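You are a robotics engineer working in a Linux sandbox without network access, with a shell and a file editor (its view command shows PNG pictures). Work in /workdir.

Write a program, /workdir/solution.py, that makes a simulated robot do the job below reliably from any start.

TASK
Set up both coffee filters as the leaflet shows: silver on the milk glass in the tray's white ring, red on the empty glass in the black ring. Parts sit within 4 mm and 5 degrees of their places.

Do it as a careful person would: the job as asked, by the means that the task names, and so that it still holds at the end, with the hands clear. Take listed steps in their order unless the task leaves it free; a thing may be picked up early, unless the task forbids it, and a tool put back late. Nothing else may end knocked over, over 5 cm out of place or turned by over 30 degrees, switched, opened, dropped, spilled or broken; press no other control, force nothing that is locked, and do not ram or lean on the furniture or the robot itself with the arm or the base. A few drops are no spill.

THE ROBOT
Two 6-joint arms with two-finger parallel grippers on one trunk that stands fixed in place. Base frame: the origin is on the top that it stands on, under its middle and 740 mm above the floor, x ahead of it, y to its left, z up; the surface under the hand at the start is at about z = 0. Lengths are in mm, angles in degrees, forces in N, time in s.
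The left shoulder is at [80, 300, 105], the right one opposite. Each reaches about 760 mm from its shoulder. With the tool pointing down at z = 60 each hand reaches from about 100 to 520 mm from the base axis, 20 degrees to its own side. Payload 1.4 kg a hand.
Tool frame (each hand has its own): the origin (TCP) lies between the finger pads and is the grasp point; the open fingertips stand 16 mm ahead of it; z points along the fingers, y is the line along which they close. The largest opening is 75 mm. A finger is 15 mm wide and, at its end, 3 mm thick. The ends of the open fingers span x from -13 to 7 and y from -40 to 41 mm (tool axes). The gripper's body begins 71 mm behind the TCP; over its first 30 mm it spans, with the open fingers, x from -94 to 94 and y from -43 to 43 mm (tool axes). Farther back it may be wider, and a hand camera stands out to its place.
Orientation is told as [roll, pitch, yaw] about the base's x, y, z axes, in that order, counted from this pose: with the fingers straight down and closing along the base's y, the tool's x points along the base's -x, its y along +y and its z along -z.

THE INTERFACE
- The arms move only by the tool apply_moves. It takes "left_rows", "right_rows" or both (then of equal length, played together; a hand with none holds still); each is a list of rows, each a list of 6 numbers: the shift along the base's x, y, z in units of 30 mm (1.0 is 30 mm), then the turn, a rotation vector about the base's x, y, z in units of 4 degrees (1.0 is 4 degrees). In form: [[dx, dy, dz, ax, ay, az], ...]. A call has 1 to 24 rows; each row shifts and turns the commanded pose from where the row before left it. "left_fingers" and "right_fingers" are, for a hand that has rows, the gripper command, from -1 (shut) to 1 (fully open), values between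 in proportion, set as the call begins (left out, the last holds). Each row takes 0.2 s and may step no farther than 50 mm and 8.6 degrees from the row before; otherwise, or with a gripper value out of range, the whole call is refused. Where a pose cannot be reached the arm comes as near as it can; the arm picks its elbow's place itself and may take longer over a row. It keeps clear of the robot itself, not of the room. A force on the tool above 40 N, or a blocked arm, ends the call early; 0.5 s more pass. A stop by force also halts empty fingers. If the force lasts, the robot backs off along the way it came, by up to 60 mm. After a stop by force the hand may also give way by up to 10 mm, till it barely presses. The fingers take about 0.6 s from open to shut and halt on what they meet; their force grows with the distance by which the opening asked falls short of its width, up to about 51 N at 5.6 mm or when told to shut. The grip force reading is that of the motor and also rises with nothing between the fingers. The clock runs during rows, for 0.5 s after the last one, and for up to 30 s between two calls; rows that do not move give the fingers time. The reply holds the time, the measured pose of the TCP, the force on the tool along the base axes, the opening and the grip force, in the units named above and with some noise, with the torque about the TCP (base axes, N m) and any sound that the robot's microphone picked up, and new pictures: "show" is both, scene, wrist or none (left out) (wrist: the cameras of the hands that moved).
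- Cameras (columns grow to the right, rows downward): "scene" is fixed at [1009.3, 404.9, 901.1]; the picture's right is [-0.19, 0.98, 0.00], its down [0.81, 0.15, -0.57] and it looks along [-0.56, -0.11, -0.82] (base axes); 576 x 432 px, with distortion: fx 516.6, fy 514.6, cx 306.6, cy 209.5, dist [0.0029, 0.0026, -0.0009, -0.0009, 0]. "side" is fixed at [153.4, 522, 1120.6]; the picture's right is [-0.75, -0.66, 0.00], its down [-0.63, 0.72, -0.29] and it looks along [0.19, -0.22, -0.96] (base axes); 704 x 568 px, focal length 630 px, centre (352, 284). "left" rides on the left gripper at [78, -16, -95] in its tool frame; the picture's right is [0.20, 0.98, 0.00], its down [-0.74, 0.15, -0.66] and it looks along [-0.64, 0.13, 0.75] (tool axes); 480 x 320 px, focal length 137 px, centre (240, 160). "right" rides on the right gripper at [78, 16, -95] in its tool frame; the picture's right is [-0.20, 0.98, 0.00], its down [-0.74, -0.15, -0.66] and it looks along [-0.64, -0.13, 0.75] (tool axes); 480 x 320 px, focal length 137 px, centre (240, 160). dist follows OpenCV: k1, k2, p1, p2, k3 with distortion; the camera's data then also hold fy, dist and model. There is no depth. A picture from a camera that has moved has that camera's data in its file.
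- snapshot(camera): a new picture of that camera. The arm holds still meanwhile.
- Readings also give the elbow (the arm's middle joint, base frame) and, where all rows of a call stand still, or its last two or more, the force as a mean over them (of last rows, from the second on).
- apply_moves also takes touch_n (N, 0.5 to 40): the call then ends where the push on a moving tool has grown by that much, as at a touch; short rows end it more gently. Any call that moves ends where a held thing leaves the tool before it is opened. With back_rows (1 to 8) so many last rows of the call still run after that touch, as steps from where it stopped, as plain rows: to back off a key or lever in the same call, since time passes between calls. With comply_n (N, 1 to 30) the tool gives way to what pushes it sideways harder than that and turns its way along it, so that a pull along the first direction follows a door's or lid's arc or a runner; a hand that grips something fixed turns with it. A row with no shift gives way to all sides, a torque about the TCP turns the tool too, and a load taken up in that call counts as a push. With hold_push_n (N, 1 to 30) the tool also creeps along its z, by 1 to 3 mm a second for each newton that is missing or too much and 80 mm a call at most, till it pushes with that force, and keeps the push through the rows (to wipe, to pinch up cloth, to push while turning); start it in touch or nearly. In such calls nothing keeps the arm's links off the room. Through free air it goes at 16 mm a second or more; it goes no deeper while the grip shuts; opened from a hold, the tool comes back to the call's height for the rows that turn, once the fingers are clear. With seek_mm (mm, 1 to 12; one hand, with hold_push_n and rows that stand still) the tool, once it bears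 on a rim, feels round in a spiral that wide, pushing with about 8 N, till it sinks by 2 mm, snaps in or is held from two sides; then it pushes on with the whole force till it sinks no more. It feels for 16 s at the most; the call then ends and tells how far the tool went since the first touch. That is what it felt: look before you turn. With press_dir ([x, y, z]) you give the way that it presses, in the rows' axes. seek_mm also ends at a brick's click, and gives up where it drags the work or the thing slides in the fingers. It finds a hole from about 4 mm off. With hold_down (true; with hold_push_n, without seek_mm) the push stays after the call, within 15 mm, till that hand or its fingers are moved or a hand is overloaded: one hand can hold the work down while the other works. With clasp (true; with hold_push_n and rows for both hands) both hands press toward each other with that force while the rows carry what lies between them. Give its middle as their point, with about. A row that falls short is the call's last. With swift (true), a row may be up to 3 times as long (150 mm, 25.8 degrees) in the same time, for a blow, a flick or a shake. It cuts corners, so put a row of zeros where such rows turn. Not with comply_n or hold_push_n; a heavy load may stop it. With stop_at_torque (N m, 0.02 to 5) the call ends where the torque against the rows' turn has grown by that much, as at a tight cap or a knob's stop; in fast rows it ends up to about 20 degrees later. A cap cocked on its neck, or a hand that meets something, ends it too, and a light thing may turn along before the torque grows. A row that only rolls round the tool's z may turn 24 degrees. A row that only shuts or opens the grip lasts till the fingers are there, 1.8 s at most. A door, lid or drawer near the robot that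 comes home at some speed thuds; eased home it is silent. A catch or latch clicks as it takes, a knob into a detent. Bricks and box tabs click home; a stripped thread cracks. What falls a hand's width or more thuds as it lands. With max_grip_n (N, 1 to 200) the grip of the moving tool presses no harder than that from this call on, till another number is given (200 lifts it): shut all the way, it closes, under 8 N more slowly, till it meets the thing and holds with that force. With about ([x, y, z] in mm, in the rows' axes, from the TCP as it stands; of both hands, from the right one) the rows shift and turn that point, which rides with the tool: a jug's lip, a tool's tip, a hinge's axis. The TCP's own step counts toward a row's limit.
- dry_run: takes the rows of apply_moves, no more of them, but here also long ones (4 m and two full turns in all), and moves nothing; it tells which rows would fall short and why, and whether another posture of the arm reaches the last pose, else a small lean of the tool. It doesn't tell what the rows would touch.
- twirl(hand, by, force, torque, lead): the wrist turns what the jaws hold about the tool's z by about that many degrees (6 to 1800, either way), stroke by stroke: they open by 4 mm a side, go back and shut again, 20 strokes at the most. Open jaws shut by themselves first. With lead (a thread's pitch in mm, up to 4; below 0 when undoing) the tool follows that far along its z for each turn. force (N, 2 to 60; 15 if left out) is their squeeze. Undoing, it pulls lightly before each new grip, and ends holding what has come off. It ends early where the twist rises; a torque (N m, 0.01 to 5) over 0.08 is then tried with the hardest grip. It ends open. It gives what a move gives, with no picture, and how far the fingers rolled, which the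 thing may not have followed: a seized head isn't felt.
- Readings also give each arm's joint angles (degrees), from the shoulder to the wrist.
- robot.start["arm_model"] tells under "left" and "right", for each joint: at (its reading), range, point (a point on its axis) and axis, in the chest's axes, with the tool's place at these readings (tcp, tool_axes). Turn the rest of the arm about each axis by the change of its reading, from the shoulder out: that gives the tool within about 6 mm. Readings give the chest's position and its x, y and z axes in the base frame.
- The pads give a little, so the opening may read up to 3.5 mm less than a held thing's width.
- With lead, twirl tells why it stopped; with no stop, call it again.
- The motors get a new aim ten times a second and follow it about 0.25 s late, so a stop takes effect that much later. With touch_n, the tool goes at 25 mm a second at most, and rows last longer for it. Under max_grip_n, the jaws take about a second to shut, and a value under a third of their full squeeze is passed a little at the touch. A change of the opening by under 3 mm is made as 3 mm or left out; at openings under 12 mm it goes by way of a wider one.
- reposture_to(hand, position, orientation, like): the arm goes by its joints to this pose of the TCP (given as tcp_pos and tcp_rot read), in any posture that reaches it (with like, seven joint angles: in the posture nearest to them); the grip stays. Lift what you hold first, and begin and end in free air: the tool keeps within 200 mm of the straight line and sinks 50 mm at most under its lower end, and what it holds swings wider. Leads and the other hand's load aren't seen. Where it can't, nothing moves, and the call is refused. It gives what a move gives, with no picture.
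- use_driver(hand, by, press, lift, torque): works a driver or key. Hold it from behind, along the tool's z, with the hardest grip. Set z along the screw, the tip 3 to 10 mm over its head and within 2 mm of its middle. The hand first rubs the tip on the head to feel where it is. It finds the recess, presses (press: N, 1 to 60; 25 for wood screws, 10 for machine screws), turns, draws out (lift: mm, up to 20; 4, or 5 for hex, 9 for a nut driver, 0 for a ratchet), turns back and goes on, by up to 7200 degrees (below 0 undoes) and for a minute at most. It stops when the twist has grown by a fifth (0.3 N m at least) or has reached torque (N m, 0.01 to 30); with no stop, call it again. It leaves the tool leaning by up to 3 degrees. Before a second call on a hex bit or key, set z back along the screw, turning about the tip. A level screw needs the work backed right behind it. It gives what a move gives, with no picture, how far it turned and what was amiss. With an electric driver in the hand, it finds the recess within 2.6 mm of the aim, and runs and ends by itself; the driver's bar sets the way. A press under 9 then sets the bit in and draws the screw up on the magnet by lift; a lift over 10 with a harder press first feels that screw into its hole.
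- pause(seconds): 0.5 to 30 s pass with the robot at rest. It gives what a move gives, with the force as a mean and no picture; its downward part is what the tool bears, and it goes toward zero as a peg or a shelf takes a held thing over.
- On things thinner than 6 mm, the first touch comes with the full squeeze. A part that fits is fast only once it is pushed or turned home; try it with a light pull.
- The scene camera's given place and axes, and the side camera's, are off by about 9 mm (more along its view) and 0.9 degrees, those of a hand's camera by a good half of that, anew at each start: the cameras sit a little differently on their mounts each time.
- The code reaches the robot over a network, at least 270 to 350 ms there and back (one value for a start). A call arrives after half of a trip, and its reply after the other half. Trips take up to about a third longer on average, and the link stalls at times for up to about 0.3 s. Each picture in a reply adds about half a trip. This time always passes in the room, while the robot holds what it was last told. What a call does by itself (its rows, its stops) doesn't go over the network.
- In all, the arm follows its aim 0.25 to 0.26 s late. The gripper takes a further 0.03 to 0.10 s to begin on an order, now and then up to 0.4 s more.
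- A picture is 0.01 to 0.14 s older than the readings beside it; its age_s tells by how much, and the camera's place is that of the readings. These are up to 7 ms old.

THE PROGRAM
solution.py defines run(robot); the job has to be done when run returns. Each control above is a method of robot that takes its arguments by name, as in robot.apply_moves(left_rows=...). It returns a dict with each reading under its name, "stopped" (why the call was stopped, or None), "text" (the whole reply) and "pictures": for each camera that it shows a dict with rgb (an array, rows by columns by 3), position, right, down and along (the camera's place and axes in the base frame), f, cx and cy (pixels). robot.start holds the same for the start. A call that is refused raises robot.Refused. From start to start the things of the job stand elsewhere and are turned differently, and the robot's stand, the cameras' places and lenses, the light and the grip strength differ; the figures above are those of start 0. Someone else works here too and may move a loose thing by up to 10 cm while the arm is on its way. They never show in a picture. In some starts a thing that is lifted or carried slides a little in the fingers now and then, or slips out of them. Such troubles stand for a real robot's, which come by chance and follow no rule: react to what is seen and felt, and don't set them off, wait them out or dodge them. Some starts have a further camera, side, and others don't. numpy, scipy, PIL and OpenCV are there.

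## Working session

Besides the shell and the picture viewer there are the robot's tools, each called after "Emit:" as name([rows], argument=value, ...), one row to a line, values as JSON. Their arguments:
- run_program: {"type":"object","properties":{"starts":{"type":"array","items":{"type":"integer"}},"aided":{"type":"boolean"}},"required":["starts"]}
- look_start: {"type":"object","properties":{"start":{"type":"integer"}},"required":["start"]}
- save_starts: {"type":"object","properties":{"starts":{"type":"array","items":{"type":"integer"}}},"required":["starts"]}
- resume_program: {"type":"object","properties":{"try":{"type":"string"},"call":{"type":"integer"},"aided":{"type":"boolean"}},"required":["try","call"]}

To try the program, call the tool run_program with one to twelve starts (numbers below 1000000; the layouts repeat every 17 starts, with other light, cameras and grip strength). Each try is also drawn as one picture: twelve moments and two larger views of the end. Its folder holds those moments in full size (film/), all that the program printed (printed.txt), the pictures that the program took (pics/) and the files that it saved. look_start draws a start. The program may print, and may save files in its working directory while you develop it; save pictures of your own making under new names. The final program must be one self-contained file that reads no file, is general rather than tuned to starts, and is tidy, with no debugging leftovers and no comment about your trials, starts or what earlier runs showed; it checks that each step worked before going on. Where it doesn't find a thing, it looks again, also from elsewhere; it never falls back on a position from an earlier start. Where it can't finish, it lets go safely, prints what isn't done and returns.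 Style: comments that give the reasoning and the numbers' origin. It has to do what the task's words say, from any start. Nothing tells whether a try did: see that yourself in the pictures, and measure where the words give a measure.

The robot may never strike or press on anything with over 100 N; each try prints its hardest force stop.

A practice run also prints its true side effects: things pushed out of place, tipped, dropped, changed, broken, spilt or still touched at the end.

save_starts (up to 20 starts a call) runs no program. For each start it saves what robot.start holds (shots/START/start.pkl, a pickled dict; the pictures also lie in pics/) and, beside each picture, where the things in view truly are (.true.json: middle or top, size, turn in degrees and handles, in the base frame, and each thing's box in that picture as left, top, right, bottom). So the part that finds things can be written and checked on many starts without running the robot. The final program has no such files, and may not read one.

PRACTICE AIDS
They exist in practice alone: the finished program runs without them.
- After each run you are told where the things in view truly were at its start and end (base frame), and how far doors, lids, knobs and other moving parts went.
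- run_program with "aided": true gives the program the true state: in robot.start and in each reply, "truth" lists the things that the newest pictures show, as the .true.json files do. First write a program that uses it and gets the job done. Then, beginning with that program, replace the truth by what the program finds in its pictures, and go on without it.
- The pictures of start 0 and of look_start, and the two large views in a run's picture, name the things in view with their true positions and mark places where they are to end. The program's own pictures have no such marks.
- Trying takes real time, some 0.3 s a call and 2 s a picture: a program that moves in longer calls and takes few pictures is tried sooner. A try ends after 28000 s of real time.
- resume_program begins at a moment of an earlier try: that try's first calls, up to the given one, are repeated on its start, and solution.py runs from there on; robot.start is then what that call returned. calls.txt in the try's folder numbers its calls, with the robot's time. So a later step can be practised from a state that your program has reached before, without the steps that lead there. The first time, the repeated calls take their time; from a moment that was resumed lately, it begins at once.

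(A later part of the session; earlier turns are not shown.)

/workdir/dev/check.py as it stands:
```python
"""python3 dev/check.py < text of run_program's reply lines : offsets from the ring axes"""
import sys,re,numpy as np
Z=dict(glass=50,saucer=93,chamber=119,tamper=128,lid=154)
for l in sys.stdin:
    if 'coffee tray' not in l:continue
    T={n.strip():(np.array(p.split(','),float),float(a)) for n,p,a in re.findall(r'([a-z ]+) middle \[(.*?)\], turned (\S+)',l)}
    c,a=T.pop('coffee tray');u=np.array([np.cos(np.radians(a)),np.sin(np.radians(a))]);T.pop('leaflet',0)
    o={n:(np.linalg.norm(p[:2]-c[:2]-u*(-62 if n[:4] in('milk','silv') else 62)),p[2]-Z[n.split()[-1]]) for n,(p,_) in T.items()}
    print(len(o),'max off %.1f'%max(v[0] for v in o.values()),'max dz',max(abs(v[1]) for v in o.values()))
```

View /workdir/runs/044_start1038/film.png

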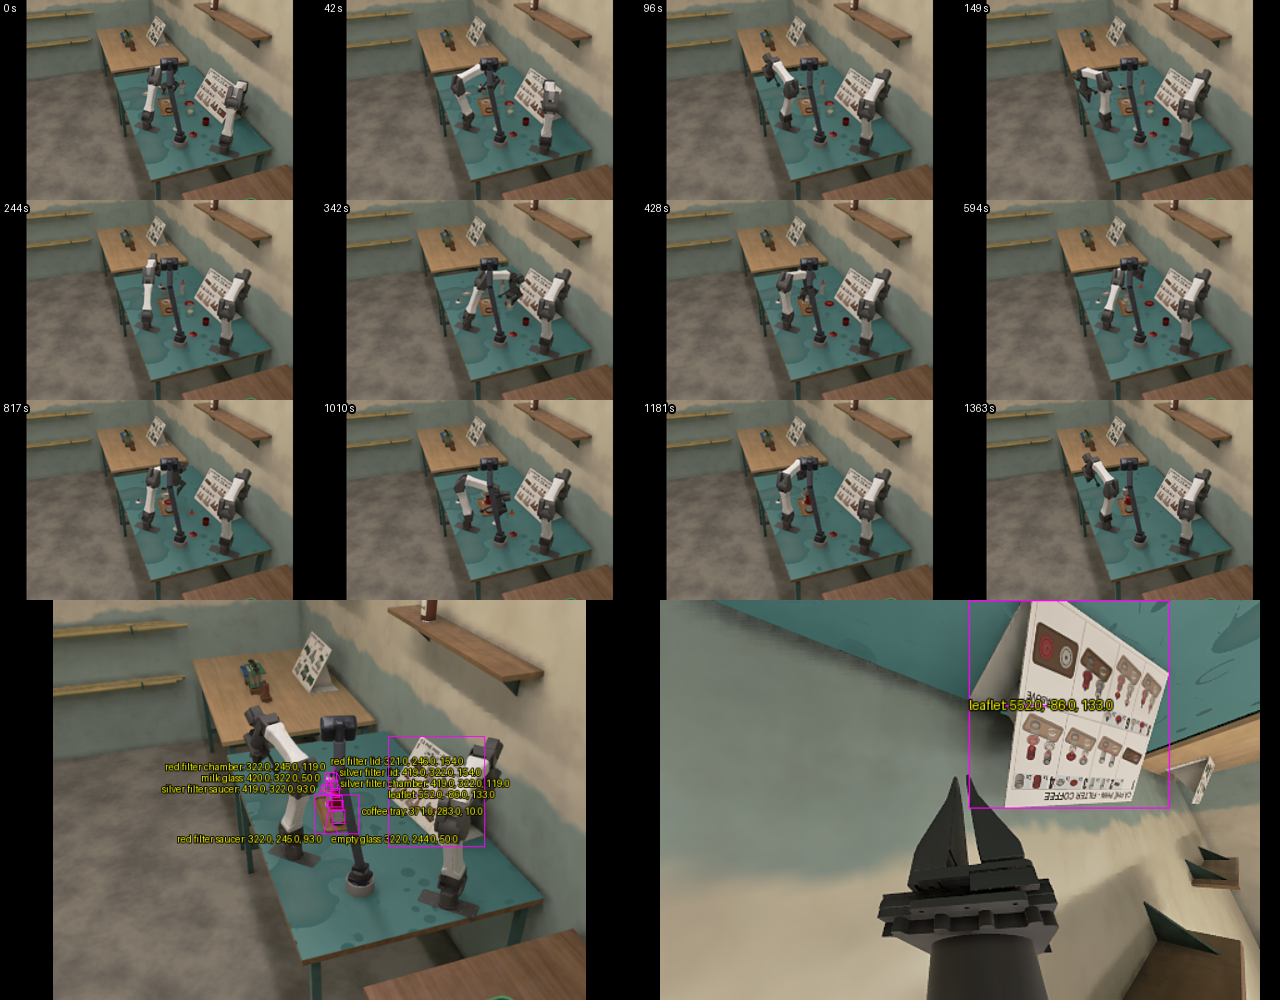

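Emit:
run_program(starts=[1039,1040,1041,1042,1043,1058])

```text
start 1039: the program ran to its end; ended at 1408 s after 490 calls; force stops 0; side effects: none; picture: runs/045_start1039/film.png
truly, at the start (base frame, mm): coffee tray middle [357.0, -155.0, 10.0], turned -34.0 degrees; milk glass middle [555.0, -287.0, 41.0], turned -87.0 degrees; silver filter saucer middle [334.0, 124.0, 9.0], turned -110.0 degrees; silver filter chamber middle [418.0, 39.0, 26.0], turned 21.0 degrees; silver filter tamper middle [805.0, -272.0, 19.0], turned 167.0 degrees; silver filter lid middle [135.0, -152.0, 16.0], turned 78.0 degrees; empty glass middle [65.0, 78.0, 41.0], turned -46.0 degrees; red filter saucer middle [403.0, -420.0, 9.0], turned -171.0 degrees; red filter chamber middle [641.0, -420.0, 26.0], turned 131.0 degrees; red filter tamper middle [220.0, 50.0, 19.0], turned 77.0 degrees; red filter lid middle [503.0, -517.0, 16.0], turned -40.0 degrees; leaflet middle [682.0, 18.0, 133.0], turned -47.0 degrees
truly, at the end (base frame, mm): coffee tray middle [357.0, -155.0, 10.0], turned -34.0 degrees; milk glass middle [305.0, -120.0, 50.0], turned -51.0 degrees; silver filter saucer middle [305.0, -121.0, 93.0], turned -140.0 degrees; silver filter chamber middle [306.0, -121.0, 119.0], turned 23.0 degrees; silver filter tamper middle [306.0, -122.0, 128.0], turned -159.0 degrees; silver filter lid middle [305.0, -120.0, 154.0], turned 89.0 degrees; empty glass middle [408.0, -190.0, 50.0], turned -89.0 degrees; red filter saucer middle [408.0, -189.0, 93.0], turned -134.0 degrees; red filter chamber middle [407.0, -189.0, 119.0], turned 160.0 degrees; red filter tamper middle [407.0, -190.0, 128.0], turned 28.0 degrees; red filter lid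 middle [408.0, -190.0, 154.0], turned 4.0 degrees
Setback: the empty glass is not where it was.
Both filters are set up.

start 1040: the program ran to its end; ended at 1372 s after 472 calls; force stops 0; side effects: none; picture: runs/045_start1040/film.png
truly, at the start (base frame, mm): coffee tray middle [322.0, -267.0, 10.0], turned 146.0 degrees; milk glass middle [125.0, -496.0, 41.0], turned 87.0 degrees; silver filter saucer middle [568.0, 124.0, 9.0], turned 9.0 degrees; silver filter chamber middle [310.0, -33.0, 26.0], turned 74.0 degrees; silver filter tamper middle [526.0, -578.0, 19.0], turned 48.0 degrees; silver filter lid middle [315.0, 134.0, 16.0], turned 10.0 degrees; empty glass middle [133.0, 41.0, 41.0], turned -13.0 degrees; red filter saucer middle [263.0, -512.0, 9.0], turned -103.0 degrees; red filter chamber middle [377.0, -465.0, 26.0], turned 18.0 degrees; red filter tamper middle [187.0, -52.0, 19.0], turned -58.0 degrees; red filter lid middle [233.0, -704.0, 16.0], turned -153.0 degrees
truly, at the end (base frame, mm): coffee tray middle [322.0, -267.0, 10.0], turned 146.0 degrees; milk glass middle [373.0, -302.0, 50.0], turned 179.0 degrees; silver filter saucer middle [373.0, -302.0, 93.0], turned 11.0 degrees; silver filter chamber middle [373.0, -301.0, 119.0], turned 16.0 degrees; silver filter tamper middle [372.0, -300.0, 128.0], turned 86.0 degrees; silver filter lid middle [372.0, -300.0, 154.0], turned -51.0 degrees; empty glass middle [270.0, -232.0, 50.0], turned -44.0 degrees; red filter saucer middle [270.0, -232.0, 93.0], turned -18.0 degrees; red filter chamber middle [270.0, -233.0, 119.0], turned 94.0 degrees; red filter tamper middle [269.0, -234.0, 128.0], turned -122.0 degrees; red filter lid middle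 [270.0, -233.0, 154.0], turned -56.0 degrees
Both filters are set up.

start 1041: the program ran to its end; ended at 1336 s after 461 calls; force stops 0; side effects: none; picture: runs/045_start1041/film.png
truly, at the start (base frame, mm): coffee tray middle [318.0, -281.0, 10.0], turned -160.0 degrees; milk glass middle [730.0, -606.0, 41.0], turned 129.0 degrees; silver filter saucer middle [174.0, 131.0, 9.0], turned 156.0 degrees; silver filter chamber middle [370.0, -54.0, 26.0], turned 135.0 degrees; silver filter tamper middle [443.0, -431.0, 19.0], turned 131.0 degrees; silver filter lid middle [46.0, -114.0, 16.0], turned 98.0 degrees; empty glass middle [233.0, -110.0, 41.0], turned -60.0 degrees; red filter saucer middle [478.0, -576.0, 9.0], turned -37.0 degrees; red filter chamber middle [586.0, -452.0, 26.0], turned 10.0 degrees; red filter tamper middle [302.0, 59.0, 19.0], turned 100.0 degrees; red filter lid middle [773.0, -368.0, 16.0], turned 16.0 degrees; leaflet middle [564.0, 37.0, 133.0], turned -51.0 degrees
truly, at the end (base frame, mm): coffee tray middle [318.0, -281.0, 10.0], turned -160.0 degrees; milk glass middle [376.0, -259.0, 50.0], turned -171.0 degrees; silver filter saucer middle [376.0, -260.0, 93.0], turned 88.0 degrees; silver filter chamber middle [375.0, -260.0, 119.0], turned 104.0 degrees; silver filter tamper middle [374.0, -260.0, 128.0], turned 150.0 degrees; silver filter lid middle [375.0, -261.0, 154.0], turned 69.0 degrees; empty glass middle [260.0, -302.0, 50.0], turned -118.0 degrees; red filter saucer middle [260.0, -302.0, 93.0], turned -15.0 degrees; red filter chamber middle [259.0, -302.0, 119.0], turned 26.0 degrees; red filter tamper middle [258.0, -302.0, 128.0], turned 13.0 degrees; red filter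 lid middle [259.0, -302.0, 154.0], turned 13.0 degrees; leaflet middle [564.0, 37.0, 133.0], turned -51.0 degrees
Both filters are set up.

start 1042: the program ran to its end; ended at 1337 s after 442 calls; force stops 0; side effects: none; picture: runs/045_start1042/film.png
truly, at the start (base frame, mm): coffee tray middle [309.0, -215.0, 10.0], turned -118.0 degrees; milk glass middle [518.0, -235.0, 41.0], turned 79.0 degrees; silver filter saucer middle [234.0, -6.0, 9.0], turned -138.0 degrees; silver filter chamber middle [135.0, 27.0, 26.0], turned 47.0 degrees; silver filter tamper middle [445.0, -370.0, 19.0], turned 150.0 degrees; silver filter lid middle [71.0, 110.0, 16.0], turned 157.0 degrees; empty glass middle [145.0, -99.0, 41.0], turned -177.0 degrees; red filter saucer middle [418.0, -547.0, 9.0], turned -106.0 degrees; red filter chamber middle [760.0, -339.0, 26.0], turned 178.0 degrees; red filter tamper middle [263.0, 176.0, 19.0], turned -64.0 degrees; red filter lid middle [630.0, -381.0, 16.0], turned 104.0 degrees; leaflet middle [584.0, -27.0, 133.0], turned -35.0 degrees
truly, at the end (base frame, mm): coffee tray middle [309.0, -215.0, 10.0], turned -118.0 degrees; milk glass middle [338.0, -159.0, 50.0], turned 98.0 degrees; silver filter saucer middle [339.0, -159.0, 93.0], turned -152.0 degrees; silver filter chamber middle [339.0, -159.0, 119.0], turned 26.0 degrees; silver filter tamper middle [339.0, -160.0, 128.0], turned 166.0 degrees; silver filter lid middle [339.0, -160.0, 154.0], turned 64.0 degrees; empty glass middle [280.0, -269.0, 50.0], turned 130.0 degrees; red filter saucer middle [279.0, -269.0, 93.0], turned -73.0 degrees; red filter chamber middle [279.0, -269.0, 119.0], turned -140.0 degrees; red filter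 tamper middle [280.0, -271.0, 128.0], turned 171.0 degrees; red filter lid middle [281.0, -269.0, 154.0], turned 111.0 degrees
Both filters are set up.

start 1043: the program ran to its end; ended at 1462 s after 470 calls; force stops 0; side effects: none; picture: runs/045_start1043/film.png
truly, at the start (base frame, mm): coffee tray middle [256.0, -10.0, 10.0], turned -94.0 degrees; milk glass middle [509.0, -235.0, 41.0], turned -12.0 degrees; silver filter saucer middle [108.0, 94.0, 9.0], turned -14.0 degrees; silver filter chamber middle [226.0, 392.0, 26.0], turned -111.0 degrees; silver filter tamper middle [165.0, -189.0, 19.0], turned -88.0 degrees; silver filter lid middle [398.0, 145.0, 16.0], turned -116.0 degrees; empty glass middle [269.0, 232.0, 41.0], turned 74.0 degrees; red filter saucer middle [231.0, -376.0, 9.0], turned 93.0 degrees; red filter chamber middle [401.0, -160.0, 26.0], turned 116.0 degrees; red filter tamper middle [319.0, 361.0, 19.0], turned 150.0 degrees; red filter lid middle [478.0, -499.0, 16.0], turned -132.0 degrees; leaflet middle [610.0, 101.0, 133.0], turned -94.0 degrees
truly, at the end (base frame, mm): coffee tray middle [256.0, -10.0, 10.0], turned -94.0 degrees; milk glass middle [261.0, 52.0, 50.0], turned 50.0 degrees; silver filter saucer middle [260.0, 52.0, 93.0], turned 1.0 degrees; silver filter chamber middle [260.0, 52.0, 119.0], turned 171.0 degrees; silver filter tamper middle [260.0, 52.0, 128.0], turned -71.0 degrees; silver filter lid middle [260.0, 53.0, 154.0], turned -142.0 degrees; empty glass middle [251.0, -73.0, 50.0], turned 20.0 degrees; red filter saucer middle [251.0, -73.0, 93.0], turned 177.0 degrees; red filter chamber middle [250.0, -73.0, 119.0], turned 154.0 degrees; red filter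 tamper middle [250.0, -74.0, 128.0], turned 74.0 degrees; red filter lid middle [250.0, -73.0, 154.0], turned -66.0 degrees
Both filters are set up.

start 1058: the program ran to its end; ended at 1367 s after 470 calls; force stops 0; side effects: none; picture: runs/045_start1058/film.png
truly, at the start (base frame, mm): coffee tray middle [318.0, -281.0, 10.0], turned -160.0 degrees; milk glass middle [730.0, -606.0, 41.0], turned 129.0 degrees; silver filter saucer middle [174.0, 131.0, 9.0], turned 156.0 degrees; silver filter chamber middle [370.0, -54.0, 26.0], turned 135.0 degrees; silver filter tamper middle [443.0, -431.0, 19.0], turned 131.0 degrees; silver filter lid middle [46.0, -114.0, 16.0], turned 98.0 degrees; empty glass middle [233.0, -110.0, 41.0], turned -60.0 degrees; red filter saucer middle [478.0, -576.0, 9.0], turned -37.0 degrees; red filter chamber middle [586.0, -452.0, 26.0], turned 10.0 degrees; red filter tamper middle [302.0, 59.0, 19.0], turned 100.0 degrees; red filter lid middle [773.0, -368.0, 16.0], turned 16.0 degrees; leaflet middle [564.0, 37.0, 133.0], turned -51.0 degrees
truly, at the end (base frame, mm): coffee tray middle [318.0, -281.0, 10.0], turned -160.0 degrees; milk glass middle [377.0, -259.0, 50.0], turned -170.0 degrees; silver filter saucer middle [377.0, -259.0, 93.0], turned 89.0 degrees; silver filter chamber middle [377.0, -260.0, 119.0], turned 105.0 degrees; silver filter tamper middle [376.0, -260.0, 128.0], turned 123.0 degrees; silver filter lid middle [377.0, -259.0, 154.0], turned 70.0 degrees; empty glass middle [260.0, -302.0, 50.0], turned -135.0 degrees; red filter saucer middle [260.0, -302.0, 93.0], turned -14.0 degrees; red filter chamber middle [259.0, -302.0, 119.0], turned 27.0 degrees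; red filter tamper middle [258.0, -302.0, 128.0], turned 13.0 degrees; red filter lid middle [260.0, -301.0, 154.0], turned 13.0 degrees; leaflet middle [564.0, 37.0, 133.0], turned -51.0 degrees
Setback: the empty glass is not where it was.
Both filters are set up.
```

```bash
cd /workdir; python3 dev/check.py <<'EOF'
coffee tray middle [357.0, -155.0, 10.0], turned -34.0 degrees; milk glass middle [305.0, -120.0, 50.0], turned -51.0 degrees; silver filter saucer middle [305.0, -121.0, 93.0], turned -140.0 degrees; silver filter chamber middle [306.0, -121.0, 119.0], turned 23.0 degrees; silver filter tamper middle [306.0, -122.0, 128.0], turned -159.0 degrees; silver filter lid middle [305.0, -120.0, 154.0], turned 89.0 degrees; empty glass middle [408.0, -190.0, 50.0], turned -89.0 degrees; red filter saucer middle [408.0, -189.0, 93.0], turned -134.0 degrees; red filter chamber middle [407.0, -189.0, 119.0], turned 160.0 degrees; red filter tamper middle [407.0, -190.0, 128.0], turned 28.0 degrees; red filter lid middle [408.0, -190.0, 154.0], turned 4.0 degrees
coffee tray middle [322.0, -267.0, 10.0], turned 146.0 degrees; milk glass middle [373.0, -302.0, 50.0], turned 179.0 degrees; silver filter saucer middle [373.0, -302.0, 93.0], turned 11.0 degrees; silver filter chamber middle [373.0, -301.0, 119.0], turned 16.0 degrees; silver filter tamper middle [372.0, -300.0, 128.0], turned 86.0 degrees; silver filter lid middle [372.0, -300.0, 154.0], turned -51.0 degrees; empty glass middle [270.0, -232.0, 50.0], turned -44.0 degrees; red filter saucer middle [270.0, -232.0, 93.0], turned -18.0 degrees; red filter chamber middle [270.0, -233.0, 119.0], turned 94.0 degrees; red filter tamper middle [269.0, -234.0, 128.0], turned -122.0 degrees; red filter lid middle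 [270.0, -233.0, 154.0], turned -56.0 degrees
coffee tray middle [318.0, -281.0, 10.0], turned -160.0 degrees; milk glass middle [376.0, -259.0, 50.0], turned -171.0 degrees; silver filter saucer middle [376.0, -260.0, 93.0], turned 88.0 degrees; silver filter chamber middle [375.0, -260.0, 119.0], turned 104.0 degrees; silver filter tamper middle [374.0, -260.0, 128.0], turned 150.0 degrees; silver filter lid middle [375.0, -261.0, 154.0], turned 69.0 degrees; empty glass middle [260.0, -302.0, 50.0], turned -118.0 degrees; red filter saucer middle [260.0, -302.0, 93.0], turned -15.0 degrees; red filter chamber middle [259.0, -302.0, 119.0], turned 26.0 degrees; red filter tamper middle [258.0, -302.0, 128.0], turned 13.0 degrees; red filter lid middle [259.0, -302.0, 154.0], turned 13.0 degrees
coffee tray middle [309.0, -215.0, 10.0], turned -118.0 degrees; milk glass middle [338.0, -159.0, 50.0], turned 98.0 degrees; silver filter saucer middle [339.0, -159.0, 93.0], turned -152.0 degrees; silver filter chamber middle [339.0, -159.0, 119.0], turned 26.0 degrees; silver filter tamper middle [339.0, -160.0, 128.0], turned 166.0 degrees; silver filter lid middle [339.0, -160.0, 154.0], turned 64.0 degrees; empty glass middle [280.0, -269.0, 50.0], turned 130.0 degrees; red filter saucer middle [279.0, -269.0, 93.0], turned -73.0 degrees; red filter chamber middle [279.0, -269.0, 119.0], turned -140.0 degrees; red filter tamper middle [280.0, -271.0, 128.0], turned 171.0 degrees; red filter lid middle [281.0, -269.0, 154.0], turned 111.0 degrees
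coffee tray middle [256.0, -10.0, 10.0], turned -94.0 degrees; milk glass middle [261.0, 52.0, 50.0], turned 50.0 degrees; silver filter saucer middle [260.0, 52.0, 93.0], turned 1.0 degrees; silver filter chamber middle [260.0, 52.0, 119.0], turned 171.0 degrees; silver filter tamper middle [260.0, 52.0, 128.0], turned -71.0 degrees; silver filter lid middle [260.0, 53.0, 154.0], turned -142.0 degrees; empty glass middle [251.0, -73.0, 50.0], turned 20.0 degrees; red filter saucer middle [251.0, -73.0, 93.0], turned 177.0 degrees; red filter chamber middle [250.0, -73.0, 119.0], turned 154.0 degrees; red filter tamper middle [250.0, -74.0, 128.0], turned 74.0 degrees; red filter lid middle [250.0, -73.0, 154.0], turned -66.0 degrees
coffee tray middle [318.0, -281.0, 10.0], turned -160.0 degrees; milk glass middle [377.0, -259.0, 50.0], turned -170.0 degrees; silver filter saucer middle [377.0, -259.0, 93.0], turned 89.0 degrees; silver filter chamber middle [377.0, -260.0, 119.0], turned 105.0 degrees; silver filter tamper middle [376.0, -260.0, 128.0], turned 123.0 degrees; silver filter lid middle [377.0, -259.0, 154.0], turned 70.0 degrees; empty glass middle [260.0, -302.0, 50.0], turned -135.0 degrees; red filter saucer middle [260.0, -302.0, 93.0], turned -14.0 degrees; red filter chamber middle [259.0, -302.0, 119.0], turned 27.0 degrees; red filter tamper middle [258.0, -302.0, 128.0], turned 13.0 degrees; red filter lid middle [260.0, -301.0, 154.0], turned 13.0 degrees
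EOF
cmp solution.py tmp/safe_043.py && cmp solution.py runs/045_start1058/solution.py && echo "final file = tried file"; grep -nE "open\(|import |pickle|truth|DEV" solution.py; cat runs/04[345]_start*/printed.txt | sort | uniq -c; ls runs/045_start1058/pics | tail -4; ls runs/045_start1058/film | tail -4
```

```text
10 max off 1.7 max dz 0.0
10 max off 2.3 max dz 0.0
10 max off 2.3 max dz 0.0
10 max off 1.5 max dz 0.0
10 max off 2.7 max dz 0.0
10 max off 1.8 max dz 0.0
final file = tried file
11:from collections import Counter
12:from contextlib import suppress
13:from dataclasses import dataclass
14:from functools import lru_cache
15:from types import SimpleNamespace
17:import cv2
18:import numpy as np
19:from scipy.sparse.csgraph import dijkstra
20:from scipy.spatial.transform import Rotation
     18 Both filters are set up.
      1 Setback: the arm could not reach its aim.
      2 Setback: the empty glass is not where it was.
517_right.json
517_right.png
521_right.json
521_right.png
08_881s.png
09_1036s.png
10_1215s.png
11_1367s.png
```

View /workdir/runs/045_start1058/film.png

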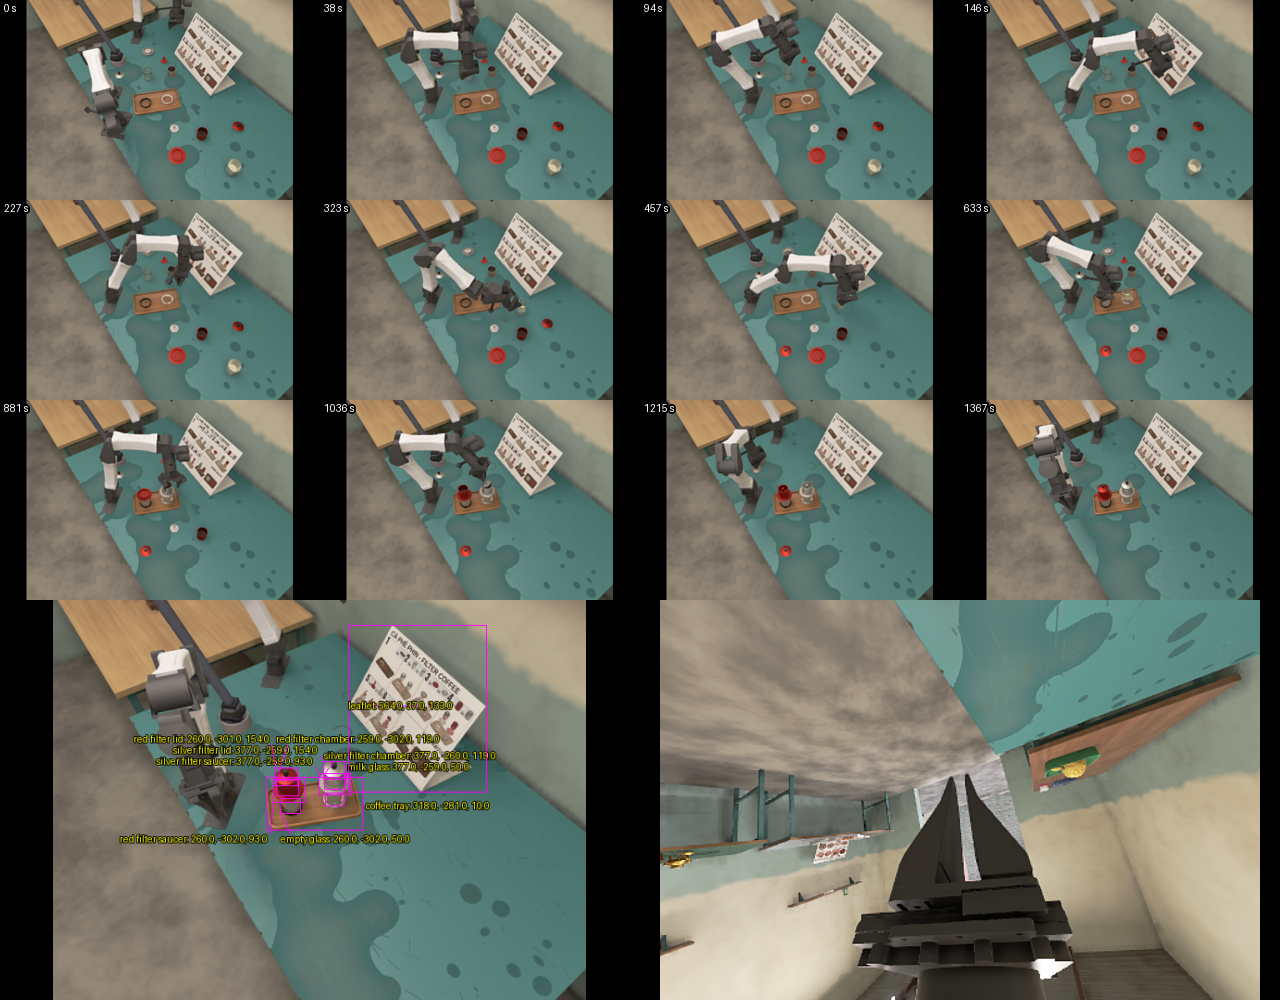

